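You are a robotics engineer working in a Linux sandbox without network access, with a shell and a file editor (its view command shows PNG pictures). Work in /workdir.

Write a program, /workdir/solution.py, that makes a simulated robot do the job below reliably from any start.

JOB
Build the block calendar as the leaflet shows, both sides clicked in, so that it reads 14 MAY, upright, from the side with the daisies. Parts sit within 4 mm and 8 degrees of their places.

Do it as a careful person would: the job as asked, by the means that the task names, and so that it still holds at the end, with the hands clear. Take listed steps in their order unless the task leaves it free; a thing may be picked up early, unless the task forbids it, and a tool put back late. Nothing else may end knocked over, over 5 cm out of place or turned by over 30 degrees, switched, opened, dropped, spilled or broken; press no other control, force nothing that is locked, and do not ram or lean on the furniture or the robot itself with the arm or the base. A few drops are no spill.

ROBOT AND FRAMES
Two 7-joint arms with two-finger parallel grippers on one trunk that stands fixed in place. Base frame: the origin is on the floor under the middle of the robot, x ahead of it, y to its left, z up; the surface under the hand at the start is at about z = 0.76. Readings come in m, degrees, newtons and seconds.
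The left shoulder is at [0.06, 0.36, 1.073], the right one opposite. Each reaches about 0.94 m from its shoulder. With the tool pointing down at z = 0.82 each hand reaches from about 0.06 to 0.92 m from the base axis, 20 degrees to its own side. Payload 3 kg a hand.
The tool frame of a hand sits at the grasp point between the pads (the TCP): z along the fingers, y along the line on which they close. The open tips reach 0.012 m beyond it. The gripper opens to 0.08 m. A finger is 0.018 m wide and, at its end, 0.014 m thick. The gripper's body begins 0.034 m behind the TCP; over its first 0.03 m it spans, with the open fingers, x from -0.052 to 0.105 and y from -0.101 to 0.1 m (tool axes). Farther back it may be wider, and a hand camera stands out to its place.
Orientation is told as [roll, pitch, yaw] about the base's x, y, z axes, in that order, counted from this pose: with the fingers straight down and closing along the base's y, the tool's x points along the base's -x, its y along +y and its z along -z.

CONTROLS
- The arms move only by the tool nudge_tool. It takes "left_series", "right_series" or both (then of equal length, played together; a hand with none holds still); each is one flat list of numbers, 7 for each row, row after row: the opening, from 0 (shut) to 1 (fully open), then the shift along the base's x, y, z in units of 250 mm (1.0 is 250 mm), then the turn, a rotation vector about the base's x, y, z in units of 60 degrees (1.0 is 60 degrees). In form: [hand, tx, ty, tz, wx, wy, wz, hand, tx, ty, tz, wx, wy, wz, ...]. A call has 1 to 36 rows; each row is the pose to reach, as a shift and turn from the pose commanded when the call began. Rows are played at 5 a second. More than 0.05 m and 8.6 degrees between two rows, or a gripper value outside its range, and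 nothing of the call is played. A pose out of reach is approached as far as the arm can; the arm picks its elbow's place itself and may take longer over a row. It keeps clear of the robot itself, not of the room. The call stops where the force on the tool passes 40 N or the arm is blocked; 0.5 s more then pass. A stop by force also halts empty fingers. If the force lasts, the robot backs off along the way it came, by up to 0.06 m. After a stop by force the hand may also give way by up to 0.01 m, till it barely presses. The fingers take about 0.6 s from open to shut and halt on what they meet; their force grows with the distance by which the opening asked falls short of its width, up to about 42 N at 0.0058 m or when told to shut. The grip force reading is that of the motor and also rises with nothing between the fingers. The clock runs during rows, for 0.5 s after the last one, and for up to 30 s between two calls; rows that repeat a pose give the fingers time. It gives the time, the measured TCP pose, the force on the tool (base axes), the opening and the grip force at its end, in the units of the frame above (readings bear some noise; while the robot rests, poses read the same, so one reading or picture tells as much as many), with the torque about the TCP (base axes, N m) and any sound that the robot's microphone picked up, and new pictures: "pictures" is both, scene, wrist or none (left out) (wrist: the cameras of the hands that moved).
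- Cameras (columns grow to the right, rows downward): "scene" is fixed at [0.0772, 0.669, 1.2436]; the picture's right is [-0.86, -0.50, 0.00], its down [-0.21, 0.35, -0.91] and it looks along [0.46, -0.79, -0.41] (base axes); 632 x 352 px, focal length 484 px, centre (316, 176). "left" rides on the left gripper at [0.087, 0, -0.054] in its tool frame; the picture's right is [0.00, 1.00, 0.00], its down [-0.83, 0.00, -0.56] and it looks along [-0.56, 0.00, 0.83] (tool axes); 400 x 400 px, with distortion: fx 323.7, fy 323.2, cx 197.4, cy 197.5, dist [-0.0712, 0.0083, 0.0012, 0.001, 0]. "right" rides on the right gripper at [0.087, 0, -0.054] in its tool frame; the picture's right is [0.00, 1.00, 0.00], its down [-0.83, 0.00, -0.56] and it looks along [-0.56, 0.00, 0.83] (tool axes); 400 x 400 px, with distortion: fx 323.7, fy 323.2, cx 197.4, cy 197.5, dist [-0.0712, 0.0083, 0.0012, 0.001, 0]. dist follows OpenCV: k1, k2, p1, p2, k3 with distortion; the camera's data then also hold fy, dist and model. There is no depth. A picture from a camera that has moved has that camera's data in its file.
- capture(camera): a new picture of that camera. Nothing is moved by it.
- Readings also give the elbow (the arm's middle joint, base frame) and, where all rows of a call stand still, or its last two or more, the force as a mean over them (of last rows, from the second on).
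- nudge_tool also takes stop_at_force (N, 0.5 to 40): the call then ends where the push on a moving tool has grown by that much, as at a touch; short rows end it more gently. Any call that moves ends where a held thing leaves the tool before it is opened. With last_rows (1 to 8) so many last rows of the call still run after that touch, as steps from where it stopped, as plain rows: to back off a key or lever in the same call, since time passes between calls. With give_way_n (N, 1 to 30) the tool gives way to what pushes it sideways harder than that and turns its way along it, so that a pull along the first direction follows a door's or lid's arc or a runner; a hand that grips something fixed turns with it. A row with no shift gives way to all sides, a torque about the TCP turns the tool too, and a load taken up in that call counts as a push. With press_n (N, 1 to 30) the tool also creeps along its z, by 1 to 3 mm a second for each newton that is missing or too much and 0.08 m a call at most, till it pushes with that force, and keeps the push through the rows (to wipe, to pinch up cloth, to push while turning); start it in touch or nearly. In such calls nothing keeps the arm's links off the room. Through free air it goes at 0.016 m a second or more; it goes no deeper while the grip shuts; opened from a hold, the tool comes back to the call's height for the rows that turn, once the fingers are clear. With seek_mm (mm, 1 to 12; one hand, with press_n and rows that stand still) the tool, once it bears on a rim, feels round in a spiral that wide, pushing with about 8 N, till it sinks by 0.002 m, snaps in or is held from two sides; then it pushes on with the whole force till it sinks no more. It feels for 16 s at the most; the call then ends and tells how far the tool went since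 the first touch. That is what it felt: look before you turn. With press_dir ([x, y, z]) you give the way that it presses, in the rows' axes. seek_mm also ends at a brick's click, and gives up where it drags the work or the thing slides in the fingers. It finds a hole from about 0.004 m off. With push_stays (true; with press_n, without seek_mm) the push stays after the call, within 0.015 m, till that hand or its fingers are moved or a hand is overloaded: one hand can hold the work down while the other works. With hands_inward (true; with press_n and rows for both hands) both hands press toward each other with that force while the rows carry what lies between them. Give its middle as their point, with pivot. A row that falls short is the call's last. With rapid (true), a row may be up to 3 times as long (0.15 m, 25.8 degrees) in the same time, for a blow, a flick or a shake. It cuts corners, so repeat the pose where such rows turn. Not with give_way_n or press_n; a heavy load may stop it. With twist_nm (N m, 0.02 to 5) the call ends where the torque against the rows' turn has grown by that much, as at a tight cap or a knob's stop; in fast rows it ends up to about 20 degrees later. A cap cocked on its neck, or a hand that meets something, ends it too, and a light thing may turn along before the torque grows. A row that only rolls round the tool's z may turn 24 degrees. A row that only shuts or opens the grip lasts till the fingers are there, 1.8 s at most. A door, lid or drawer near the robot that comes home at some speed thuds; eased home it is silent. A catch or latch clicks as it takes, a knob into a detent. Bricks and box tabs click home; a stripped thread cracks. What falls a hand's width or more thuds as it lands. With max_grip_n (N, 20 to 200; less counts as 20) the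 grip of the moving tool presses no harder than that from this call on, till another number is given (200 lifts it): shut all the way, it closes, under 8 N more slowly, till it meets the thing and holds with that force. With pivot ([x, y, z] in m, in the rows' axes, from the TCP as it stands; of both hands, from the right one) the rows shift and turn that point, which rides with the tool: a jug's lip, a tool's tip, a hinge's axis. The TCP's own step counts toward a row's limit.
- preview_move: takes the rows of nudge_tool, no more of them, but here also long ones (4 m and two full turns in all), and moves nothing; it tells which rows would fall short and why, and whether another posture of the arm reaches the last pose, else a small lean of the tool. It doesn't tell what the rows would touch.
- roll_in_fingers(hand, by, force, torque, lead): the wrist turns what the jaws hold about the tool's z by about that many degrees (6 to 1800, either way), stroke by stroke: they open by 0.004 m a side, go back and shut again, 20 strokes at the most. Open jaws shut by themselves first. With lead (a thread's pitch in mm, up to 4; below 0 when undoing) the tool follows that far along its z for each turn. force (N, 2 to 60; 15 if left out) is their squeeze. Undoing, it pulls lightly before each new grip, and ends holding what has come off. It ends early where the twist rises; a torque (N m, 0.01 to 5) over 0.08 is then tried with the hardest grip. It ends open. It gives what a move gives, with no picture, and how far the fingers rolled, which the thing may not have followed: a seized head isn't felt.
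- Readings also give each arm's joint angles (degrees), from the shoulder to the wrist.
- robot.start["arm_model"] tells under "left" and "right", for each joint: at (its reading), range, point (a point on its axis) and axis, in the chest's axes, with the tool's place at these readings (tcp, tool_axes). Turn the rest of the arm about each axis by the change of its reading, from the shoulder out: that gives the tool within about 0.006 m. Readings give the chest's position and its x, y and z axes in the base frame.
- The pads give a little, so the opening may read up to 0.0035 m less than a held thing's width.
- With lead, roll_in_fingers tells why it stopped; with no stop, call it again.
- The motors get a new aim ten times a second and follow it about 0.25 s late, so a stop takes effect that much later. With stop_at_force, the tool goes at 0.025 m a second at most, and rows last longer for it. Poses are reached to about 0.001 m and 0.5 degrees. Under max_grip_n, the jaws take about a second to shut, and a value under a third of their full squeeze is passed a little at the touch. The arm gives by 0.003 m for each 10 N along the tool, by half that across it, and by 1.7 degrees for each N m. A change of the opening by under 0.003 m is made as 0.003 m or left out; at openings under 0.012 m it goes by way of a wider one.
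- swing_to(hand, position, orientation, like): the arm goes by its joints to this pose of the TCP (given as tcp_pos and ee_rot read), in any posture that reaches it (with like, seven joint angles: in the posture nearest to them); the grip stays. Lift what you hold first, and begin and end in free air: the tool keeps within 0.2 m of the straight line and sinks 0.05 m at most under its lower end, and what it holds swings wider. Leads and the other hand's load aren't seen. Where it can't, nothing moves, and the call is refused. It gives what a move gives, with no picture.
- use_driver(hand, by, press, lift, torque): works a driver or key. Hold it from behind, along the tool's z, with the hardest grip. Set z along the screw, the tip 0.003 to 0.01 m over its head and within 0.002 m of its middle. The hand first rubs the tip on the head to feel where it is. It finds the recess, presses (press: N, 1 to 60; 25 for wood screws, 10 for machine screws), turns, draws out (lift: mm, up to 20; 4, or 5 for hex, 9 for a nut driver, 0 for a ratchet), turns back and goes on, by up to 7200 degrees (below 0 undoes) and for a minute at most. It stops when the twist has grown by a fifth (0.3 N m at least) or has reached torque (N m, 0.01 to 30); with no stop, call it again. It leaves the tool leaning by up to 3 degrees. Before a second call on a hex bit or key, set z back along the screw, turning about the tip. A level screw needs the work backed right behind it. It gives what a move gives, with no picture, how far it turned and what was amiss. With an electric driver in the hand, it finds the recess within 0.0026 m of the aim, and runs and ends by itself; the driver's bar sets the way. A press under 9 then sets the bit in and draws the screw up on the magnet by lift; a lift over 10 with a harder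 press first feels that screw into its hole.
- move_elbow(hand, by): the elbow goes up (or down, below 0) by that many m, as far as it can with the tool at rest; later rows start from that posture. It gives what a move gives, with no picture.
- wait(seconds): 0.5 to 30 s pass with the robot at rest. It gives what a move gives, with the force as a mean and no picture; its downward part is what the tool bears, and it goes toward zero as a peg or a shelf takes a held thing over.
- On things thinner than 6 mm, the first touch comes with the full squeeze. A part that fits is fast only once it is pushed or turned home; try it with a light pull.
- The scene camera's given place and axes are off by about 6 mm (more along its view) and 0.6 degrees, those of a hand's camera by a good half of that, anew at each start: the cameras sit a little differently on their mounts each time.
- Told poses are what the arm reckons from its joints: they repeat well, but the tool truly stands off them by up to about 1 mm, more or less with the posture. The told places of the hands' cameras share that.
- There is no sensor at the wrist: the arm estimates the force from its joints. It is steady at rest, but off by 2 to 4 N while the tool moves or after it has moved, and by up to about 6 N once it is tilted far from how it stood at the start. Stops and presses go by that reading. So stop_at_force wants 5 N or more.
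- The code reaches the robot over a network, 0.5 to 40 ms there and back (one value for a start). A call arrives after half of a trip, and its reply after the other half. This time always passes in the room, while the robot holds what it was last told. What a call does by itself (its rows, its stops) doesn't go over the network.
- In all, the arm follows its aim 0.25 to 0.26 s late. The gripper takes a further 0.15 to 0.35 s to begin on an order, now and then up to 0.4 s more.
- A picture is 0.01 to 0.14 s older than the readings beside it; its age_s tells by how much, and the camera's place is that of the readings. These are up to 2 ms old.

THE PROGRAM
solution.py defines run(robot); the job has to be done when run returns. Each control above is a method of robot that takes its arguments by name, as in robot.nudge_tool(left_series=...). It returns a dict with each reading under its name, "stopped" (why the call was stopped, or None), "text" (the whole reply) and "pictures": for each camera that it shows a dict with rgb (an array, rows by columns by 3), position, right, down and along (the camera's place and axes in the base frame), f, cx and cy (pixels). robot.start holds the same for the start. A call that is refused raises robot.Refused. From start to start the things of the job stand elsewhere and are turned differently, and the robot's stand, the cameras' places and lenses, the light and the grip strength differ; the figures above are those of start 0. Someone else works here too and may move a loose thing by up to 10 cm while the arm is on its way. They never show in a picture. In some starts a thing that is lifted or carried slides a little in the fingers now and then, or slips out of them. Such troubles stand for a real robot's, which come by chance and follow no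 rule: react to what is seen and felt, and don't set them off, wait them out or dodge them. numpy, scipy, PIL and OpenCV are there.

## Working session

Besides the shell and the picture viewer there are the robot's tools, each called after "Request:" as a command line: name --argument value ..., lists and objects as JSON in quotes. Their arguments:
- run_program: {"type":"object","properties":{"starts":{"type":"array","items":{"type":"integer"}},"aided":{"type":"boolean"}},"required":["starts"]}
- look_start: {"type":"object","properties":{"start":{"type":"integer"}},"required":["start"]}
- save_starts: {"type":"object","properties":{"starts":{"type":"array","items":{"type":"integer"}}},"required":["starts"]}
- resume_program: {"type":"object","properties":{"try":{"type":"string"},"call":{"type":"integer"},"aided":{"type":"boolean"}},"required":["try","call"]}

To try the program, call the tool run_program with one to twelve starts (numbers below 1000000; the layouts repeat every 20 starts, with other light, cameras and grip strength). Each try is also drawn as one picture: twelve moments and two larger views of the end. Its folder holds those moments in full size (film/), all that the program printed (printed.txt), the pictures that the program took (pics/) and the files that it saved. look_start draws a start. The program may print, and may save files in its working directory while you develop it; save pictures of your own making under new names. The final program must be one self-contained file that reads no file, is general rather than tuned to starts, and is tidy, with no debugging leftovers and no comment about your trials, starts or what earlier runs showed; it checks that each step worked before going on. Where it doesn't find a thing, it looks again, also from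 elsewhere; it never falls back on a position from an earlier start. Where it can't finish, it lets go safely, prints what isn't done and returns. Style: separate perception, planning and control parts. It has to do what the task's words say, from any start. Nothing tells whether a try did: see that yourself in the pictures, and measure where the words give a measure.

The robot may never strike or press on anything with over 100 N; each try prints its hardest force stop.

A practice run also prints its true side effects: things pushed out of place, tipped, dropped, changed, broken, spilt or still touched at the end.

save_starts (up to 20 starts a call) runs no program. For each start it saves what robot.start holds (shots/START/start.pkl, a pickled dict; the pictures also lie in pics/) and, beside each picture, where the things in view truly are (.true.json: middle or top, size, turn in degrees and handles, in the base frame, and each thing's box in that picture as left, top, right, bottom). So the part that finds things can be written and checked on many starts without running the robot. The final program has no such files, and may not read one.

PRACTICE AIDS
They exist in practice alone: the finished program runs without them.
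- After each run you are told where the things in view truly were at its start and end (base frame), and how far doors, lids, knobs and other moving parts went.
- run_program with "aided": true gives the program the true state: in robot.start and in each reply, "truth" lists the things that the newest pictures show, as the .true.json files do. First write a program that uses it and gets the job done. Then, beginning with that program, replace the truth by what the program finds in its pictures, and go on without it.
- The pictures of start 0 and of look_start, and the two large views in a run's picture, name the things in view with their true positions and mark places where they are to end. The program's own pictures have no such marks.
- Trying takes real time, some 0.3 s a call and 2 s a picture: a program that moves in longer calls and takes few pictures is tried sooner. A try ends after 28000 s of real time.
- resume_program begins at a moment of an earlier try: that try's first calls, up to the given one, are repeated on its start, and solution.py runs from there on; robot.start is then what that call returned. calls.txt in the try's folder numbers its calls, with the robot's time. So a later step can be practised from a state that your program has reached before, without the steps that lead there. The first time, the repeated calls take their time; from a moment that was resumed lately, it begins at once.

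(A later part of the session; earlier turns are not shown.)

```bash
cd /workdir; ls; wc -l src/*.py; ls runs 2>/dev/null | tail -5; cat src/50_cell.py
```

```text
dev
pics
runs
shots
solution.py
src
start0
    23 src/00_head.py
   223 src/10_geom.py
   294 src/15_parts.py
   396 src/20_percept.py
    50 src/22_mount.py
    72 src/23_marks.py
   192 src/24_find.py
   124 src/30_plan_arm.py
    70 src/32_plan_route.py
   417 src/34_plan_grasp.py
   159 src/40_control.py
   276 src/50_cell.py
   357 src/60_job.py
  2653 total
039_start55
039_start56
039_start57
039_start59
039_start72


class Cell:
    """Both hands and the scene: gets a hand somewhere safely and keeps the scene up to date."""

    CLOSE_UP = (0.15, 0.19)

    def __init__(self, robot):
        self.hands = [Hand(robot, "left"), Hand(robot, "right")]
        self.first_pictures = [hand.picture(robot.start["pictures"][hand.name])
                               for hand in self.hands]
        self.scene = None
        self.active = self.hands[0]
        self.calendar_strayed = False

    def other(self, hand):
        return self.hands[1 - self.hands.index(hand)]

    def obstacles(self, hand):
        return self.scene.obstacles([hand.load.part] if hand.load else [])

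    def route(self, hand, goal):
        other = self.other(hand)
        obstacles = Boxes.union([self.obstacles(hand), other.body().moved(other.aim)])
        for margin in (15 * MM, 7 * MM, 2 * MM):
            waypoints = plan_route(hand.kinematics, hand.aim, goal, hand.body(), obstacles, margin)
            if waypoints is not None:
                return waypoints
        raise Setback(f"the {hand.name} hand has no clear way")

    def park(self, hand):
        home = tool_pose((0.42, 0.52 * hand.side, 1.05), 0)
        if distance_and_angle(hand.aim, home)[0] > 0.02:
            hand.travel(self.route(hand, home))

    def move(self, hand, goal):
        self.park(self.other(hand))
        self.active = hand
        if hand.wound_up and not hand.load:
            self.park(hand)
            hand.unwind()
        hand.travel(self.route(hand, goal))

    def look_at(self, points, distances=CLOSE_UP, hands=None, earlier=(), without=(),
                facing=None):
        """A picture that shows as much of the points as it can, unlike the earlier pictures."""
        scene, target, options = self.scene, np.mean(points, axis=0), []
        blockers = view_blockers(scene, without)
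        for hand in hands or [hand for hand in self.hands if hand.load] or self.hands:
            frames = viewpoints(hand, target, distances, self.obstacles(hand))
            if (hand is self.active and not earlier and not hand.load
                    and aims_at(hand, target, max(distances))):
                frames = np.concatenate([frames, hand.aim[None]])
            cameras = frames @ hand.camera_on_tool
            hidden = np.array([blockers.hide(points, eye).mean() for eye in cameras[:, :3, 3]])
            costs = effort(hand, frames) + 25 * hidden
            if hand is not self.active:
                costs += 30 if earlier else 4
            if facing is not None:
                costs += 60 * (cameras[:, :3, 2] @ facing)
            for picture in earlier:
                costs += 40 * np.maximum(cameras[:, :3, 2] @ picture.camera[:3, 2] - 0.75, 0)
            options += zip(costs, itertools.repeat(hand), frames)
        for _, hand, frame in sorted(options, key=lambda option: option[0])[:8]:
            try:
                if distance_and_angle(frame, hand.aim) > (1 * MM, 0):
                    self.move(hand, frame)
                return hand.look()
            except Setback:
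                if hand.reply["stopped"]:
                    raise
        raise Setback("no hand gets a view")

    def look_at_front(self, earlier):
        """A picture that shows the calendar's date and month."""
        faces = np.array([(x, -13, z) for x in (-34, 0, 34) for z in (3, 20, 44)]) * MM
        return self.look_at(apply(self.scene.poses[PLINTH], faces), earlier=earlier,
                            facing=-self.scene.poses[PLINTH][:3, 1])

    def find_board(self):
        pictures = list(self.first_pictures)
        for ahead in (0.58, 0.7, 0.47):
            for hand in self.hands:
                hand.travel([hand.aim, tool_pose((ahead, 0.2 * hand.side, 1.14), 0, 18)])
                pictures.append(hand.look())
            board = find_board(pictures)
            if board is not None:
                self.scene = Scene(board)
                return
        raise Setback("the work board isn't in sight")

    def scan(self, hand, shift=0):
        """Pictures from above of the hand's half of the board."""
        spots = [(-hand.side * along, shift, 0) for along in (0.21, 0.04)]
        return [self.look_at(apply(self.scene.board, [spot]), (0.3, 0.34), [hand])
                for spot in spots]

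    def calibrate(self, hand, floor_doubt):
        """Finds the plinth and, from views all round it, how the hand's camera sits."""
        scene = self.scene
        for _ in range(3):
            overview = self.scan(hand)
            sighting = search(PLINTH, overview, scene)
            if sighting.merit < SEEN:
                overview = self.scan(hand, 0.04) + self.scan(self.other(hand), 0.04)
                sighting = search(PLINTH, overview, scene)
            if sighting.merit < SEEN:
                continue
            scene.poses[PLINTH] = sighting.pose
            pictures = []
            for view in calibration_views(hand, sighting.pose[:3, 3], scene.obstacles()):
                self.move(hand, view)
                pictures.append(hand.look())
            scene.poses[PLINTH] = facing_right(sighting.pose, pictures, scene)
            plinth = hand.mount.calibrate(pictures, scene, floor_doubt)
            if plinth is not None:
                scene.poses[PLINTH] = plinth
                floor = plinth[2, 3] - BASE.depth(np.eye(3))
                scene.move_board(shifted(scene.board, (floor - scene.floor) * EZ))
                return overview
        raise Setback("the plinth isn't seen well enough")

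    def survey(self):
        """Finds the board, sets up both cameras and notes where the parts lie."""
        self.find_board()
        scene = self.scene
        for side, seat in zip((RIGHT_SIDE, LEFT_SIDE), RACK_SEATS):
            scene.poses[side] = scene.rack @ seat
        pictures = self.calibrate(self.hands[0], 1 * MM) + self.calibrate(self.hands[1], 0.2 * MM)
        board = fit_edges(BOARD, scene.board, pictures, spread((4, 4, 0.1), (0.01, 0.01, 0.5)),
                          view_blockers(scene, []))
        scene.move_board(pose((*board.pose[:2, 3], scene.floor), levelled(board.pose[:3, :3])))
        seen = self.observe(pictures)
        for part in STEPS:
            if part.shape is not SIDE and not (part in seen and seen[part].merit > PLAIN):
                with contextlib.suppress(Setback):
                    self.locate(part)

    def observe(self, pictures, wanted=None):
        """Brings the scene up to date with the pictures. Returns the sightings by part."""
        scene, seen = self.scene, {}
        held = {hand.load.part: hand.tool @ hand.load.pose for hand in self.hands if hand.load}
        scene.poses.update(held)
        calendar = track_calendar(scene.poses[PLINTH], pictures, scene)
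        if calendar.support > 0.62 and calendar.firmness > 0.45 and calendar.length > 25:
            scene.move_plinth(calendar.pose)
            seen[PLINTH] = calendar
            self.calendar_strayed = False
        elif (calendar.support < SEEN or calendar.firmness < 0.35) and calendar.length > 40:
            self.calendar_strayed = True
        for part in reversed(STEPS):
            if part in held or (part is not wanted and (part in scene.built or part.shape is SIDE)):
                continue
            sighting = self._follow(part, pictures, part is wanted)
            if sighting.merit > SEEN:
                seen[part] = sighting
        return seen

    def _follow(self, part, pictures, wanted):
        """Looks for the part where it was, and elsewhere in the pictures if it isn't there."""
        scene, known = self.scene, part in self.scene.poses
        sought, nearby = wanted and part not in scene.built, known and not wanted
        sighting = track(part, scene.poses[part], pictures, scene) if known else Sighting(None)
        if sighting.merit < (SHARP if sought else SEEN):
            found = search(part, pictures, scene, 0.13 if nearby else np.inf)
            if found.merit > (CLEAR if nearby else SEEN) and found.rank > sighting.rank + 0.1:
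                level = track(part, found.pose, pictures, scene)
                sighting = level if level.rank > found.rank - 0.05 else found
        if sought and sighting.merit < CLEAR:
            patch = find_patch(part, pictures, scene)
            gone = sighting.pose is None or (sighting.in_view > 0.7 and sighting.colour < 0.25)
            if patch is None and gone:
                scene.forget(part)
            elif patch is not None and (
                    gone or distance_and_angle(patch, sighting.pose)[0] > part.shape.radius):
                scene.note(part, patch)
                return Sighting(None)
        if sighting.merit > SEEN and (not nearby or sighting.in_view > 0.8):
            scene.note(part, sighting.pose)
        return sighting

    def hunt(self, part):
        """Looks for a lost part: first where it was, then all over, on ever fainter leads."""
        scene, lead = self.scene, Sighting(None)
        looks = [(functools.partial(self.scan, hand, shift), enough) for shift in (0, 0.07, -0.07)
                 for hand, enough in ((self.active, SEEN), (self.other(self.active), FAINT))]
        if part in scene.last_seen:
            below = [(*scene.last_seen[part][:2, 3], scene.floor)]
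            looks.insert(0, (lambda: [self.look_at(below, (0.24, 0.3))], 0.4))
        for look, enough in looks:
            with contextlib.suppress(Setback):
                pictures = look()
                if part not in self.observe(pictures, part):
                    lead = best_of([lead, search(part, pictures, scene)])
            if part not in scene.poses and lead.merit > enough:
                scene.note(part, lead.pose)
            if part in scene.poses:
                scene.leads[part] = scene.poses[part][:3, 3]
                return
        scene.false_leads[part].clear()
        raise Setback(f"the {part.name} isn't in sight")

    def locate(self, part):
        """Looks at the part from close by until its pose, and what it reads, are sure."""
        scene, pictures = self.scene, []
        for _ in range(9):
            if part not in scene.poses:
                self.hunt(part)
                pictures = []
            try:
                pictures.append(self.look_at(apply(scene.poses[part], part.shape.corners),
                                             earlier=pictures, without=[part]))
                if self._sure_of(part, pictures) and self.reads(part, pictures):
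                    scene.leads.pop(part, None)
                    scene.false_leads[part].clear()
                    return
            except Setback:
                scene.forget(part)
        raise Setback(f"the {part.name} isn't seen well enough")

    def _sure_of(self, part, pictures):
        """One picture will do for a part that plainly lies level; else it takes two or three."""
        scene, before = self.scene, self.scene.poses[part]
        sighting = self.observe(pictures[-1:], part).get(part)
        if part not in scene.poses:
            return False
        plain = sighting and sighting.merit > PLAIN and scene.is_settled(part, sighting.pose)
        if distance_and_angle(before, scene.poses[part])[0] > (0.02 if plain else 0.06):
            pictures.clear()
            return False
        if plain or len(pictures) < 2:
            return plain
        sighting = search_tumbled(part, scene.poses[part], pictures[-3:], scene)
        if sighting.merit > SEEN:
            scene.note(part, sighting.pose)
        elif len(pictures) > 2:
            scene.forget(part)
        return sighting.merit > SEEN

    def reads(self, part, pictures):
        """Sets the part's pose by its marks. Tells whether it is known which face is which."""
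        scene = self.scene
        if part.marks:
            blockers = view_blockers(scene, [part])
            frame, lead = read_marks(part, scene.poses[part], pictures, blockers)
            surprise = part in scene.read and distance_and_angle(frame, scene.poses[part])[1] > 10
            if lead > READ[part.shape] * (2 if surprise else 1):
                scene.poses[part] = frame
                scene.read.add(part)
            elif lead > READ[part.shape]:
                scene.read.discard(part)
        return not part.marks or part in scene.read

    def locate_gift_box(self):
        """Looks behind the board's right corner, so that the hands may come closer there."""
        scene, pictures = self.scene, []
        corner = apply(scene.board, [(BOARD_SIZE[0] / 2 + 0.04, BOARD_SIZE[1] / 2 + 0.06, 0.04)])
        for _ in range(2):
            pictures.append(self.look_at(corner, (0.26, 0.32), earlier=pictures))
        sighting = search_gift_box(pictures, scene)
        if sighting.merit > 0.4:
            scene.gift_box = sighting.pose

    def locate_calendar(self):
        """Looks at the calendar, and for it if it has been moved."""
        scene, pictures = self.scene, []
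        for distances in ((0.2, 0.3), (0.2, 0.3), (0.3, 0.38), (0.2, 0.3), (0.2, 0.3)):
            pictures.append(self.look_at(apply(scene.poses[PLINTH], BASE.corners), distances,
                                         earlier=pictures, without=[PLINTH] + scene.built))
            if PLINTH in self.observe(pictures[-1:]):
                return
            sighting = search_calendar(pictures[-1], scene)
            if sighting.merit > 0.35:
                scene.move_plinth(sighting.pose)
                pictures = []
        raise Setback("the calendar isn't seen well enough")
```

```bash
cd /workdir; cat src/60_job.py
```

```text
# ======================================================================================
# Job
# ======================================================================================

class Builder:
    """Does the leaflet's steps in order, and takes up again whatever didn't come off."""

    ROUNDS = 60
    SETBACKS = 12

    def __init__(self, robot):
        self.cell = Cell(robot)
        self.clicked = set()
        self.corner_seen = False
        self.loosenings = []
        self.mishaps = collections.defaultdict(list)
        self.setbacks = collections.Counter()

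    @property
    def scene(self):
        return self.cell.scene

    def missing(self):
        return [part for part in STEPS if self.scene is None or part not in self.scene.built]

    def build(self):
        self.cell.survey()
        for _ in range(self.ROUNDS):
            part = next(iter(self.missing()), None)
            try:
                self.free_hands()
                if part is not None:
                    self.advance(part)
                elif self.inspect():
                    return
            except Setback as setback:
                print(f"Trying again: {setback}.")
                self.setbacks[part] += 1
                if self.setbacks[part] > self.SETBACKS:
                    raise
        raise Setback("it takes too many goes")

    def sits(self, part, distance=2.5 * MM, angle=4.0):
        twist = self.scene.misplacement(part)
        return (np.linalg.norm(twist[:3]) < distance
                and np.degrees(np.linalg.norm(twist[3:])) < angle)

    def advance(self, part):
        """Looks at the part and does the one thing that brings it nearer to its place."""
        cell, scene = self.cell, self.scene
        cell.locate(part)
        if cell.calendar_strayed:
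            cell.locate_calendar()
            cell.locate(part)
        if self.sits(part) and (part.shape is not SIDE or part in self.clicked):
            scene.built.append(part)
            print(f"The {part.name} is in its place.")
        elif part in self.clicked:
            shift = (scene.poses[part] - scene.place(part))[:3, 3] * (1, 1, 0)
            scene.move_plinth(shifted(scene.poses[PLINTH], shift))
            cell.calendar_strayed = True
            raise Setback(f"the plinth has shifted with the {part.name}")
        elif (plan := plan_push(part, scene, cell.hands)) is not None:
            self.push(part, plan)
        elif (other := in_the_way(part, scene, cell.hands)) is not None:
            cell.locate(other)
            self.transfer(other, self.planner(other).aside())
        else:
            self.transfer(part, self.planner(part).onward())

    def planner(self, part):
        return TransferPlanner(part, self.scene, self.cell.hands, self.mishaps[part])

    def transfer(self, part, options):
        if not options:
            self.make_room(part)
            return
        hand, grasp, width, target, final = options[0]
        attempt = (hand, self.scene.poses[part] @ grasp)
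        try:
            self.grip(hand, part, grasp, width)
            if not (final and part.shape is SIDE and self.sits(part, 5 * MM, 6.0)
                    and self.click(hand, hand.tool)):
                self.carry(hand, target, final)
            self.let_go(hand)
        except Setback:
            self.mishaps[part].append(attempt)
            raise

    def make_room(self, part):
        """Sees to a part that no hand can take on its way.

        The other side will do as well for the first slot. The hands may have more room than is
        assumed. Failing that, the part is slid free.
        """
        cell, scene = self.cell, self.scene
        if part is RIGHT_SIDE and LEFT_SIDE in scene.poses and self.planner(LEFT_SIDE).onward():
            scene.poses[part], scene.poses[LEFT_SIDE] = scene.poses[LEFT_SIDE], scene.poses[part]
            return
        if not self.corner_seen:
            self.corner_seen = True
            cell.locate_gift_box()
            return
        self.mishaps[part].clear()
        plan = plan_loosening(part, scene, cell.hands, self.loosenings)
        if plan is None:
            self.corner_seen = scene.gift_box is not None
            raise Setback(f"there is no way to move the {part.name}")
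        self.loosenings.append(plan)
        self.push(part, plan)
        raise Setback(f"the {part.name} had to be slid free")

    def grip(self, hand, part, grasp, width):
        cell, scene = self.cell, self.scene
        planned = scene.poses[part]
        cell.move(hand, way_in(planned @ grasp)[0])
        picture = hand.look()
        if part not in cell.observe([picture], part):
            raise Setback(f"the {part.name} isn't where it was")
        cell.reads(part, [picture])
        distance, angle = distance_and_angle(planned, scene.poses[part])
        if distance > 8 * MM or angle > 8:
            raise Setback(f"the {part.name} isn't where it was")
        tool = scene.poses[part] @ grasp
        gap = widest_gap(tool, width, scene.obstacles([part]))
        if gap is None:
            raise Setback(f"there is no room for the fingers at the {part.name}")

        hand.set_gap(gap)
        if hand.feel(*way_in(tool)[1:]):
            hand.back_off()
            raise Setback(f"the hand touched something above the {part.name}")
        hand.set_gap(0)
        if not -3.5 * MM < hand.gap - width < 1.5 * MM:
            hand.set_gap(max(gap, hand.gap + SLACK))
            hand.back_off()
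            raise Setback(f"the fingers didn't close on the {part.name}")
        hand.load = Load(part, inverse(grasp), width)
        hand.clicked = False

    def measure_load(self, hand):
        """Sees how the part sits in the fingers. Returns the parts that the picture shows."""
        cell, scene, part = self.cell, self.scene, hand.load.part
        hand.check_hold()
        picture = hand.look()
        sighting = track_load(part, picture.tool @ hand.load.pose, picture, scene)
        if sighting.support < SEEN:
            return set()
        hand.load = hand.load._replace(pose=inverse(picture.tool) @ sighting.pose)
        return {part, *cell.observe([picture])}

    def destination(self, part, planned):
        """The pose in which to let the part go in the calendar, as the calendar now stands."""
        scene = self.scene
        target = least_turned(scene.set_downs(part), planned)
        if part.shape is CUBE:
            shift = (-0.3 * MM if part is PINK_CUBE
                     else (scene.misplacement(PINK_CUBE)[0] - 1 * MM) / 2)
            target = shifted(target, scene.poses[PLINTH][:3, 0] * shift)
        return target

    def carry(self, hand, target, final):
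        """Lifts the gripped part and brings it down at the target."""
        cell, scene, part = self.cell, self.scene, hand.load.part
        hand.rise(lift_over(part, scene.poses[part], scene.things([part])))
        hand.check_hold()
        looked = False
        for _ in range(5):
            lift = lift_over(part, target, scene.things([part])) * EZ
            cell.move(hand, shifted(target @ inverse(hand.load.pose), lift))
            seen = self.measure_load(hand)
            if part not in seen:
                raise Setback(f"the {part.name} doesn't sit in the fingers as it should")
            if final and PLINTH not in seen and (cell.calendar_strayed or not looked):
                cell.locate_calendar()
                looked, target = True, self.destination(part, target)
                continue
            if final:
                target = self.destination(part, target)
            tool = target @ inverse(hand.load.pose)
            if not fits(hand, tool, hand.load.width + SLACK, scene.obstacles([part])):
                raise Setback(f"the hand has no room to set the {part.name} down")
            if distance_and_angle(hand.aim, shifted(tool, lift)) > (6 * MM, 0):
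                continue
            if self.lower(hand, tool, lift, final):
                return
            hand.rise(lift[2])
            looked = False
        raise Setback(f"the {part.name} doesn't go down into its place")

    def lower(self, hand, tool, lift, final):
        """Brings the held part down. Tells whether it arrived."""
        part = hand.load.part
        way = [shifted(tool, lift - 3 * MM * EZ), shifted(tool, -0.5 * MM * EZ)]
        if final and part is PINK_CUBE:
            inward = 2.5 * MM * self.scene.poses[PLINTH][:3, 0]
            way[:1] = [shifted(way[0], inward), shifted(tool, inward + 4 * MM * EZ),
                       shifted(tool, 3 * MM * EZ)]
        if final and part.shape is BAR:
            bar = AskewBar(part, tool @ hand.load.pose, self.scene)
            across = (bar.play + 1 * MM) * bar.lead * self.scene.poses[PLINTH][:3, 0]
            way[1:] = [shifted(tool, 1.5 * MM * EZ), shifted(tool, across + 1.5 * MM * EZ),
                       shifted(way[1], across)]
        hand.feel(*way, stride=3.5 * MM)
        hand.check_hold()
        if part.shape is SIDE or (part is ROOF and final):
            self.find_slot(hand, tool)
        if hand.height_over(tool) > 5 * MM:
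            return False
        # A side that is held by its edges or from aside would slide in the fingers under a press.
        backed = hand.load.width < 10 * MM and lean_of(tool) < 25
        if final and part.shape is SIDE and (backed or hand.clicked):
            return self.click(hand, tool)
        return True

    @staticmethod
    def find_slot(hand, tool):
        """Feels about for the way in, for as long as a tab stands on the rim of its slot."""
        def on_rim():
            return 5 * MM < hand.height_over(tool) < 15 * MM

        across = unit(np.cross(EZ, tool[:3, 1]))
        for shift in (0, 1.2, -1.2, 2.4, -2.4) if hand.load.part.shape is SIDE else ():
            if shift and on_rim():
                goal, raised = shifted(tool, shift * MM * across), shifted(hand.aim, 2 * MM * EZ)
                hand.glide(raised, shifted(goal, (raised - goal)[2, 3] * EZ))
                hand.feel(goal, stride=2 * MM)
            if on_rim():
                hand.press(12)
        if on_rim():
            hand.seek()

    def click(self, hand, tool):
        """Presses the held side home in its slot. Tells whether it was heard to click."""
        for force in (27, 36):
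            if hand.height_over(tool) > -12 * MM and not hand.clicked:
                hand.press(force)
        if hand.clicked:
            self.clicked.add(hand.load.part)
        return hand.clicked

    def let_go(self, hand):
        part, scene = hand.load.part, self.scene
        scene.poses[part] = scene.settled(part, hand.tool @ hand.load.pose)
        gap = widest_gap(hand.aim, hand.load.width, scene.obstacles([part]))
        hand.set_gap(gap or hand.load.width + SLACK)
        hand.load = None
        hand.back_off()
        hand.set_gap(WIDEST_GAP)

    def push(self, part, plan):
        """Makes one stroke with the fingers against the part."""
        cell, scene, hand = self.cell, self.scene, plan.hand
        cell.move(hand, way_in(plan.start)[0])
        if self.contradicts(hand.look(), part):
            raise Setback(f"the {part.name} isn't where it was")
        hand.set_gap(plan.gap)
        touched = hand.feel(*way_in(plan.start)[1:])
        if not touched:
            hand.feel(plan.end, force=10, stride=3 * MM)
            hand.glide(shifted(hand.aim, 2 * MM * unit((plan.start - plan.end)[:3, 3])))
            scene.poses[part] = plan.result
        hand.back_off()
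        hand.set_gap(WIDEST_GAP)
        if touched:
            raise Setback(f"the hand touched something beside the {part.name}")

    def contradicts(self, picture, part):
        """Tells whether the picture shows the calendar or the part other than they were seen."""
        cell, scene = self.cell, self.scene
        before = {thing: scene.poses[thing] for thing in (PLINTH, part)}
        cell.observe([picture], part)
        return cell.calendar_strayed or any(
            thing not in scene.poses or distance_and_angle(frame, scene.poses[thing])[0] > 3 * MM
            for thing, frame in before.items())

    def inspect(self):
        """Looks the finished calendar over from the daisies. What is amiss is to be done again."""
        cell, scene = self.cell, self.scene
        pictures = []
        for _ in range(3):
            pictures.append(cell.look_at_front(pictures))
            if PLINTH not in cell.observe(pictures[-1:]):
                cell.locate_calendar()
                pictures = []
                continue
            amiss = [part for part in STEPS if not self.looks_right(part, pictures)]
            if not amiss:
                return True
        if pictures:
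            scene.built = [part for part in scene.built if part in (GREEN_BAR, ORANGE_BAR)
                           or STEPS.index(part) < STEPS.index(amiss[0])]
            scene.read.difference_update(amiss)
        raise Setback("the calendar doesn't look as the leaflet shows")

    def looks_right(self, part, pictures):
        """Tells whether the part is in its place and reads right, as far as it shows at all."""
        scene = self.scene
        if part in (GREEN_BAR, ORANGE_BAR):
            return True
        sighting = track(part, scene.poses[part], pictures, scene)
        if sighting.support < SEEN or sighting.colour < 0.3:
            return False
        scene.poses[part] = sighting.pose
        blockers = view_blockers(scene, [part])
        return self.sits(part, 3.5 * MM, 6.0) and all(
            sum(mark_evidence(part.shape, sighting.pose, mark, picture, blockers)
                for picture in pictures) > 0 for mark in part.marks[:1])

    def free_hands(self):
        """Sets down what a hand still holds, or notes that it is gone."""
        for hand in self.cell.hands:
            if hand.load and not hand.lost_load:
                self.put_down(hand)
            if hand.load:
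                self.scene.drop(hand.load.part, hand.tool @ hand.load.pose)
                hand.load = None
            if hand.opening < WIDEST_GAP:
                hand.set_gap(WIDEST_GAP)

    def put_down(self, hand):
        """Sets the held part down on the board; by feel alone if it isn't seen in the fingers."""
        scene, part = self.scene, hand.load.part
        scene.poses[part] = hand.aim @ hand.load.pose
        target = plan_put_down(hand, scene)
        self.cell.move(hand, shifted(target @ inverse(hand.load.pose), HOVER * EZ))
        self.measure_load(hand)
        tool = target @ inverse(hand.load.pose)
        if not fits(hand, tool, hand.load.width + SLACK, scene.obstacles([part])):
            tool = shifted(hand.aim, -HOVER * EZ)
        hand.feel(tool)
        self.let_go(hand)

    def finish(self):
        """Leaves both hands empty and out of the way."""
        for _ in range(3 * (self.scene is not None)):
            try:
                self.free_hands()
                for hand in (self.cell.active, self.cell.other(self.cell.active)):
                    self.cell.park(hand)
                return
            except Setback as setback:
                print(f"Clearing the hands again: {setback}.")


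def run(robot):
    builder = Builder(robot)
    try:
        builder.build()
        print("The calendar is built and reads 14 MAY.")
    except Setback as setback:
        print(f"Not finished, as {setback}. Not in place: "
              + ", ".join(part.name for part in builder.missing()) + ".")
    finally:
        builder.finish()
```

```bash
cd /workdir; cat src/40_control.py src/32_plan_route.py src/24_find.py
```

```text
# ======================================================================================
# Control
# ======================================================================================

class Setback(Exception):
    """A step didn't go as planned; looking and planning again may help."""


Load = collections.namedtuple("Load", "part pose width")


class Hand:
    """One arm with its gripper and its camera."""

    ROW_SHIFT, ROW_TURN, ROWS, CALL_TURN = 0.25, 60.0, 36, 150.0

    def __init__(self, robot, name):
        start = robot.start
        self.robot, self.name = robot, name
        chest = pose(start["chest position"], np.array(start["chest axes"]).T)
        self.kinematics = Kinematics(start["arm_model"][name], chest)
        self.mount = Mount()
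        self.load = None
        self.clicked = False
        self.side = np.sign(self.kinematics.shoulder[1])
        self._note(start)
        self.opening = min(self.gap, WIDEST_GAP)
        self.aim, self._readings = self.tool, 1
        self.camera_on_tool = inverse(self.tool) @ camera_pose(start["pictures"][name])

    def _note(self, reply):
        angles = Rotation.from_euler("xyz", reply[self.name + "_ee_rot"], degrees=True)
        self.tool = pose(reply[self.name + "_tcp_pos"], angles.as_matrix() @ TOOL_DOWN)
        self.gap = reply[self.name + "_finger_gap"]
        self.reply = reply
        self.clicked |= any(sound in str(reply.get("heard")) for sound in ("snap", "click"))

    def body(self):
        """The hand and what it carries, with room for that to sag, in the tool's frame."""
        down = -self.aim[2, :3]
        carried = [self.load.part.shape.blocks.moved(shifted(self.load.pose, sag * down))
                   for sag in (0, SAG)] if self.load else []
        return Boxes.union([hand_boxes(self.gap)] + carried)

    @property
    def lost_load(self):
        return self.load is not None and self.gap < self.load.width - 4 * MM

    def check_hold(self):
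        if self.lost_load:
            raise Setback(f"the {self.load.part.name} slipped out of the fingers")

    def height_over(self, tool):
        return self.tool[2, 3] - tool[2, 3]

    def picture(self, shot):
        tool = camera_pose(shot) @ inverse(self.camera_on_tool)
        return Picture(shot, self.mount, tool, self.gap)

    def look(self):
        return self.picture(self.robot.capture(camera=self.name)["pictures"][self.name])

    def _call(self, frames, **options):
        """One call of rows. Rows count from the pose last asked for, so that is kept as aim."""
        rows = []
        for frame in frames:
            twist = twist_between(self.aim, frame)
            rows += [self.opening / WIDEST_GAP, *twist[:3] / self.ROW_SHIFT,
                     *np.degrees(twist[3:]) / self.ROW_TURN]
        options[self.name + "_series"] = [round(float(value), 6) for value in rows]
        try:
            self._note(self.robot.nudge_tool(**options))
        except self.robot.Refused as refusal:
            raise Setback(f"the {self.name} hand refused a move ({refusal})") from refusal
        distance, angle = distance_and_angle(frames[-1], self.tool)
        if self.reply["stopped"] or "press_n" in options or distance > 4 * MM or angle > 3:
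            self.aim, self._readings = self.tool, 1
            return False
        self._readings += 1
        share = max(1 / self._readings, 0.08)
        self.aim = twisted(frames[-1], share * twist_between(frames[-1], self.tool))
        return True

    def _play(self, frames, **options):
        """Runs the tool through the poses. Tells whether it got to the last one."""
        frames = list(frames)
        while frames:
            count = 1
            while (count < min(len(frames), self.ROWS)
                   and distance_and_angle(self.aim, frames[count])[1] < self.CALL_TURN):
                count += 1
            if not self._call(frames[:count], **options):
                return False
            frames = frames[count:]
        return True

    def _eased(self, start, end, stride, angle):
        """The rows of one leg, short ones at its two ends."""
        count = self.kinematics.steps(start, end, stride, angle)
        lengths = np.concatenate([[0.35], np.ones(count - 1), [0.5, 0.15]])
        return list(self.kinematics.between(start, end, np.cumsum(lengths) / lengths.sum()))

    def travel(self, waypoints):
        """Goes along waypoints in free air, more gently with a load."""
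        stride, angle = (0.022, 6.5) if self.load else (0.04, 8.0)
        frames = []
        for start, end in zip([self.aim] + waypoints[1:], waypoints[1:]):
            frames += self._eased(start, end, stride, angle)
        if not self._play(frames + frames[-1:]):
            self.check_hold()
            raise Setback(f"the {self.name} hand didn't get where it was going")

    @property
    def wound_up(self):
        """Tells whether the upper arm's joints have gone round to near their stops."""
        return abs(self.reply[self.name + "_joint angles"][2]) > 85

    def unwind(self):
        """Swings the arm into its usual posture; the tool ends where it is."""
        angles = Rotation.from_matrix(self.aim[:3, :3] @ TOOL_DOWN).as_euler("xyz", degrees=True)
        usual = np.degrees(self.kinematics.solve(self.aim[None])[0][0])
        with contextlib.suppress(self.robot.Refused):
            self._note(self.robot.swing_to(hand=self.name, position=self.aim[:3, 3].tolist(),
                                           orientation=angles.tolist(), like=usual.tolist()))
            self.aim, self._readings = self.tool, 1

    def glide(self, *goals):
        """Goes straight from pose to pose nearby."""
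        self._play(frame for start, end in zip([self.aim, *goals], goals)
                   for frame in self._eased(start, end, 0.008, 3.0))

    def rise(self, height):
        self.glide(shifted(self.aim, height * EZ))

    def back_off(self):
        """Leaves the way it came in."""
        self.glide(*way_in(self.aim)[1::-1])

    def feel(self, *goals, force=7.0, stride=5 * MM):
        """Goes slowly through the poses, until it touches something. Tells whether it did."""
        frames = self.kinematics.along([self.aim, *goals], stride, 1.5)
        return not self._play([*frames, frames[-1]], stop_at_force=force)

    def set_gap(self, gap):
        self.opening = float(np.clip(gap, 0, WIDEST_GAP))
        self._call([self.aim])
        self._call([self.aim] * 2)

    def press(self, force):
        """Pushes down until that force is met, and eases off again."""
        self.feel(shifted(self.aim, -0.035 * EZ), force=force, stride=1.3 * MM)

    def seek(self):
        """Bears lightly on a rim and feels round for the hole. Eases off at the end."""
        self._call([self.aim] * 3, press_n=10, press_dir=[0, 0, -1], seek_mm=3)
        if not self.reply["stopped"]:
            self.press(5)


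def plan_route(kinematics, start, goal, body, obstacles, margin):
    """Waypoints that take the body (boxes in the tool's frame) clear of everything, or None."""
    ends = np.array([start, goal])
    tight = np.minimum(body.clearance(ends, obstacles), margin) - 1.5 * MM
    leeway = min(0.0, kinematics.room(ends).min()) - 4
    for height, retreat in route_options(ends[:, 2, 3].max()):
        bends = [] if height is None else [
            shifted(end, (-retreat, 0, height - end[2, 3])) for end in ends]
        waypoints = [start] + [bend for bend, end in zip(bends, ends)
                               if distance_and_angle(bend, end)[0] > 2 * MM] + [goal]
        frames = kinematics.along(waypoints)
        away = np.linalg.norm(frames[:, None, :3, 3] - ends[:, :3, 3], axis=2)
        wanted = np.minimum((tight + 0.15 * away).min(1), margin)
        if (kinematics.room(frames).min() > leeway
                and (body.clearance(frames, obstacles) >= wanted).all()):
            return waypoints
    return None


def route_options(height):
    """Straight on first; then ever higher, also drawn back toward the robot."""
    yield None, 0.0
    for rise in (0.0, 0.025, 0.05, 0.08, 0.12, 0.17, 0.23):
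        for retreat in (0.0, 0.04, 0.1):
            if retreat < rise + 0.01:
                yield height + rise, retreat


def viewpoints(hand, target, distances, obstacles, leans=(-15, 0, 15, 30), sways=(0,)):
    """All tool poses in reach and clear from which the hand's camera looks at the point.

    The point is seen above the picture's middle: clear of the fingers and what they hold.
    """
    frames, above = [], 0.35 if hand.load else 0.1
    for yaw, lean, sway, distance in itertools.product(range(0, 360, 15), leans, sways, distances):
        frame = tool_pose((0, 0, 0), yaw, lean, sway)
        aimed_at = apply(frame @ hand.camera_on_tool, (0, -above * distance, distance))
        frames.append(shifted(frame, target - aimed_at))
    frames = np.array(frames)
    frames = frames[hand.kinematics.room(frames) > 4]
    return frames[hand.body().clearance(frames, obstacles) > 22 * MM]


def aims_at(hand, target, distance):
    """Tells whether the hand's camera has the point well in its picture, within that distance."""
    x, y, z = apply(inverse(hand.aim @ hand.camera_on_tool), target)
    return 0.6 * distance < z < 1.1 * distance and abs(x) < 0.3 * z and abs(y + 0.1 * z) < 0.3 * z


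def effort(hand, frames):
    """About how many seconds the hand takes to each of the poses."""
    yaws = hand.kinematics.wrist_yaw(frames) - hand.kinematics.wrist_yaw(hand.aim)
    return (np.linalg.norm(frames[:, :3, 3] - hand.aim[:3, 3], axis=1) / 0.15
            + np.abs(np.degrees(yaws)) / 35)


def calibration_views(hand, target, obstacles, count=7):
    """Views of the point that differ as much as they can, in the order of the wrist's turn."""
    frames = viewpoints(hand, target, (0.16, 0.2), obstacles, (-15, 0, 25), (-20, 0, 20))
    if len(frames) < count:
        return []
    rotations = frames[:, :3, :3].reshape(-1, 9)
    chosen = [int(np.argmin(effort(hand, frames)))]
    while len(chosen) < count:
        apart = np.linalg.norm(rotations[:, None] - rotations[chosen], axis=2).min(1)
        chosen.append(int(np.argmax(apart)))
    views = frames[chosen][np.argsort(hand.kinematics.wrist_yaw(frames[chosen]))]
    return views if np.diff(effort(hand, views[[0, -1]])) > 0 else views[::-1]


FAINT, SEEN, PLAIN, CLEAR, SHARP = 0.25, 0.5, 0.68, 0.75, 0.85
READ = {BAR: 0.2, CUBE: 0.35}


def view_blockers(scene, without):
    return Boxes.union([scene.things(without, "solids"), LEAFLET.moved(scene.board)])


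def best_of(sightings):
    return max(sightings, key=lambda sighting: sighting.rank, default=Sighting(None))


def refine(part, guess, pictures, scene, uncertainty, reach=14):
    """The part as the pictures show it near the guess."""
    blockers = view_blockers(scene, [part])
    sighting = fit_edges(part.shape, guess, pictures, uncertainty, blockers, reach)
    sighting.colour, sighting.in_view = colour_share(part, sighting.pose, pictures, blockers)
    return sighting


def track(part, guess, pictures, scene):
    """The part near the guess: at rest and level where that fits, else however it stands."""
    level = refine(part, scene.settled(part, guess), pictures, scene,
                   spread((3, 3, 0.4), (0.3, 0.3, 4)))
    level.pose = scene.between_sides(part, level.pose)
    if level.support > (PLAIN if scene.is_settled(part, guess) else SHARP):
        return level
    free = refine(part, guess, pictures, scene, spread(3, 6))
    distance, angle = distance_and_angle(level.pose, free.pose)
    doubt = 0.25 if distance < 3.5 * MM and angle < 5 else 0.12
    return level if level.merit > free.merit - doubt else free


def facing_right(plinth, pictures, scene):
    """The plinth's pose or the opposite one, whichever has the rail where the pictures show it."""
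    return max((plinth, about_face(plinth)), key=lambda guess: sum(
        refine(PLINTH, guess, [picture], scene, spread(5, (1, 1, 2)), 24).support
        for picture in pictures))


def built_up(scene):
    """What is built on the plinth, as boxes in its frame."""
    return Boxes.union(part.shape.solids.moved(part.place) for part in scene.built)


def track_calendar(guess, pictures, scene, doubt=(3, 2)):
    """The plinth near the guess, fitted together with the sides that are clicked in."""
    sides = [part for part in scene.built if part.shape is SIDE]
    whole = copy.copy(BASE)
    whole.edges = np.concatenate([apply(part.place, part.shape.edges) for part in [PLINTH] + sides])
    whole.solids = Boxes.union([BASE.solids, built_up(scene)])
    blockers, (shift, spin) = view_blockers(scene, [PLINTH] + scene.built), doubt
    sighting = fit_edges(whole, scene.settled(PLINTH, guess), pictures,
                         spread((shift, shift, 0.5), (0.2, 0.2, spin)), blockers, 6 * shift)
    blockers = Boxes.union([blockers, built_up(scene).moved(sighting.pose)])
    sighting.colour = colour_share(PLINTH, sighting.pose, pictures, blockers)[0]
    sighting.in_view = sighting.length / 60
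    return sighting


def search_calendar(picture, scene):
    """The best sighting of the calendar, wherever it stands in the picture."""
    guesses = level_candidates(PLINTH, scene.floor, picture, scene.on_board,
                               scene.things([PLINTH] + scene.built), built_up(scene))
    return best_of(track_calendar(guess, [picture], scene, (5, 4))
                   for guess in guesses + [scene.poses[PLINTH]])


def search_gift_box(pictures, scene):
    """The best sighting of the gift box on the table behind the board."""
    return best_of(refine(GIFT_BOX, guess, pictures, scene, spread((8, 8, 1), (0.2, 0.2, 4)), 24)
                   for picture in pictures for guess in level_candidates(
                       GIFT_BOX, scene.floor - BOARD_SIZE[2], picture,
                       lambda points: ~scene.on_board(points), scene.things()))


def track_load(part, guess, picture, scene):
    """The held part. Between the pads it is apt to slide down or to turn, and hardly else."""
    across = picture.tool[:3, 1]
    lever = guess[:3, 3] - apply(picture.tool, 5 * MM * EZ)
    sink, swing = np.append(-EZ * MM, (0, 0, 0)), np.radians([*np.cross(across, lever), *across])
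    lopsided = min(0.1 + abs(np.cross(lever, EZ) @ across) / (20 * MM), 1.0)
    play = spread((1.3, 0.6, 0.2), (0.4, 0.1, 0.4), picture.tool[:3, :3])
    near = refine(part, guess, [picture], scene,
                  np.column_stack([play, 0.6 * sink, lopsided * swing]), 18)
    if near.support > SHARP and distance_and_angle(guess, near.pose)[0] < 3.5 * MM:
        return near
    loose = np.column_stack([1.5 * play, 3 * sink, 5 * lopsided * swing])
    tries = [refine(part, twisted(guess, depth * sink + angle * swing), [picture], scene, loose, 28)
             for angle in (0, 12, -12) for depth in (0, 5, 10)]

    def credit(sighting):
        turned = distance_and_angle(guess, sighting.pose)[1] > 4 * lopsided + 1
        risen = sighting.pose[2, 3] > guess[2, 3] + 1.5 * MM
        return sighting.support + 0.08 * (int(sighting is near) - int(turned) - int(risen))

    return max(tries + [near], key=credit)


def sobered(picture, part, scene):
    """A copy in which the part's colour counts for less where it might be there without it.

    That is on the fingers, the rack, the leaflet, things of a like colour and off the board.
    """
    alike = [part.colour] + [other for colour, other, _ in LOOKALIKES if colour == part.colour]
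    unlike = [other for other in scene.poses if other is part or other.colour not in alike]
    decoys = Boxes.union([view_blockers(scene, unlike), picture.fingers]).grown(2 * MM)
    columns, rows = np.meshgrid(*(np.arange(1.5, size, 4) for size in picture.size))
    ends = picture.on_plane(np.column_stack([columns.ravel(), rows.ravel()]), scene.floor + 3 * MM)
    doubtful = decoys.hide(ends, picture.camera[:3, 3]) | ~scene.on_board(ends)
    limit = cv2.erode(np.float32(1 - 0.5 * doubtful.reshape(rows.shape)), np.ones((3, 3)))
    sober = copy.copy(picture)
    sober.edginess = picture.edginess
    sober.likeness = {part.colour: np.minimum(picture.likeness[part.colour],
                                              cv2.resize(limit, picture.size))}
    return sober


def suspicion(part, frame, picture, sober):
    """What speaks against a pose: its colour goes on past its outline, or would be there anyway."""
    covered, spilt, _ = rough_fits(part, frame[None], sober)
    return 0.25 * spilt[0] + 0.4 * (rough_fits(part, frame[None], picture)[0] - covered)[0]


def find_patch(part, pictures, scene):
    """A rough pose at the largest patch of the part's colour that nothing else explains."""
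    best, largest = None, 150 * MM ** 2
    for picture in pictures:
        mask = np.uint8(sobered(picture, part, scene).likeness[part.colour] > 0.6)
        _, _, stats, middles = cv2.connectedComponentsWithStats(
            cv2.morphologyEx(mask, cv2.MORPH_OPEN, np.ones((5, 5), np.uint8)))
        spots = picture.on_plane(middles[1:], scene.floor + 15 * MM)
        scales = picture.homogeneous(spots)[:, 2] / picture.lens[0, 0]
        for spot, area in zip(spots, stats[1:, cv2.CC_STAT_AREA] * scales ** 2):
            if area > largest and scene.untried(part, spot[None])[0]:
                best, largest = pose(spot, part.shape.stance), area
    return best


def search(part, pictures, scene, radius=np.inf):
    """The best sighting of the part resting within the radius of where it was last seen."""
    last = scene.poses.get(part, scene.last_seen.get(part))
    slack = max(picture.mount.slack for picture in pictures) / MM
    uncertainty = spread((2 + slack, 2 + slack, slack), (2, 2, 6))
    others = scene.things([part])
    sightings = [refine(part, socket, pictures, scene, uncertainty)
                 for socket in scene.sockets(part)]

    def strayed(points):
        return 0.0 if last is None else np.linalg.norm((points - last[:3, 3])[..., :2], axis=-1)

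    def allowed(covers, points):
        return covers(points) & (strayed(points) < radius) & scene.untried(part, points)

    for picture in pictures:
        sober = sobered(picture, part, scene)
        same_hand = [other for other in pictures if other.mount is picture.mount]
        for floor, covers in scene.floors(part):
            odd = floor > scene.floor and (last is None or not scene.over_plinth(last[:3, 3]))
            for guess in level_candidates(part, floor, sober, functools.partial(allowed, covers),
                                          others):
                sighting = refine(part, guess, same_hand, scene, uncertainty)
                sighting.doubt = (suspicion(part, sighting.pose, picture, sober) + 0.12 * odd
                                  + 0.5 * max(strayed(guess[:3, 3]) - 0.12, 0))
                sightings.append(sighting)
    return best_of(sighting for sighting in sightings if sighting.merit > FAINT)


def search_tumbled(part, guess, pictures, scene):
    """The part about where the guess is, however it leans, from pictures of different sides."""
    blockers = view_blockers(scene, [part])
    sober = [sobered(picture, part, scene) for picture in pictures]

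    def judged(sighting):
        gaps = part.shape.solids.clearance(sighting.pose, blockers)[0]
        corners = apply(sighting.pose, part.shape.corners)
        propped = (gaps < 3 * MM or scene.is_settled(part, sighting.pose)
                   or 0 < scene.on_board(corners).mean() < 1)
        sighting.doubt = 0.25 * (gaps < -3 * MM or not propped) + 0.8 * np.mean(
            [suspicion(part, sighting.pose, *pair) for pair in zip(pictures, sober)])
        return sighting

    guesses = tumbled_candidates(part, guess[:3, 3], scene.floor - BOARD_SIZE[2], sober,
                                 Boxes.union([blockers, BOARD.blocks.moved(scene.board)]))
    if part.shape is SIDE:
        guesses += [frame @ pose(3 * MM * EZ, turn(EX, 180)) for frame in guesses]
    best = best_of(judged(refine(part, frame, pictures, scene, spread(3, 6)))
                   for frame in guesses + [guess] + scene.sockets(part))
    best, plain = (judged(track(part, frame, pictures, scene)) for frame in (best.pose, guess))
    return plain if plain.rank > best.rank - 0.08 else best
```

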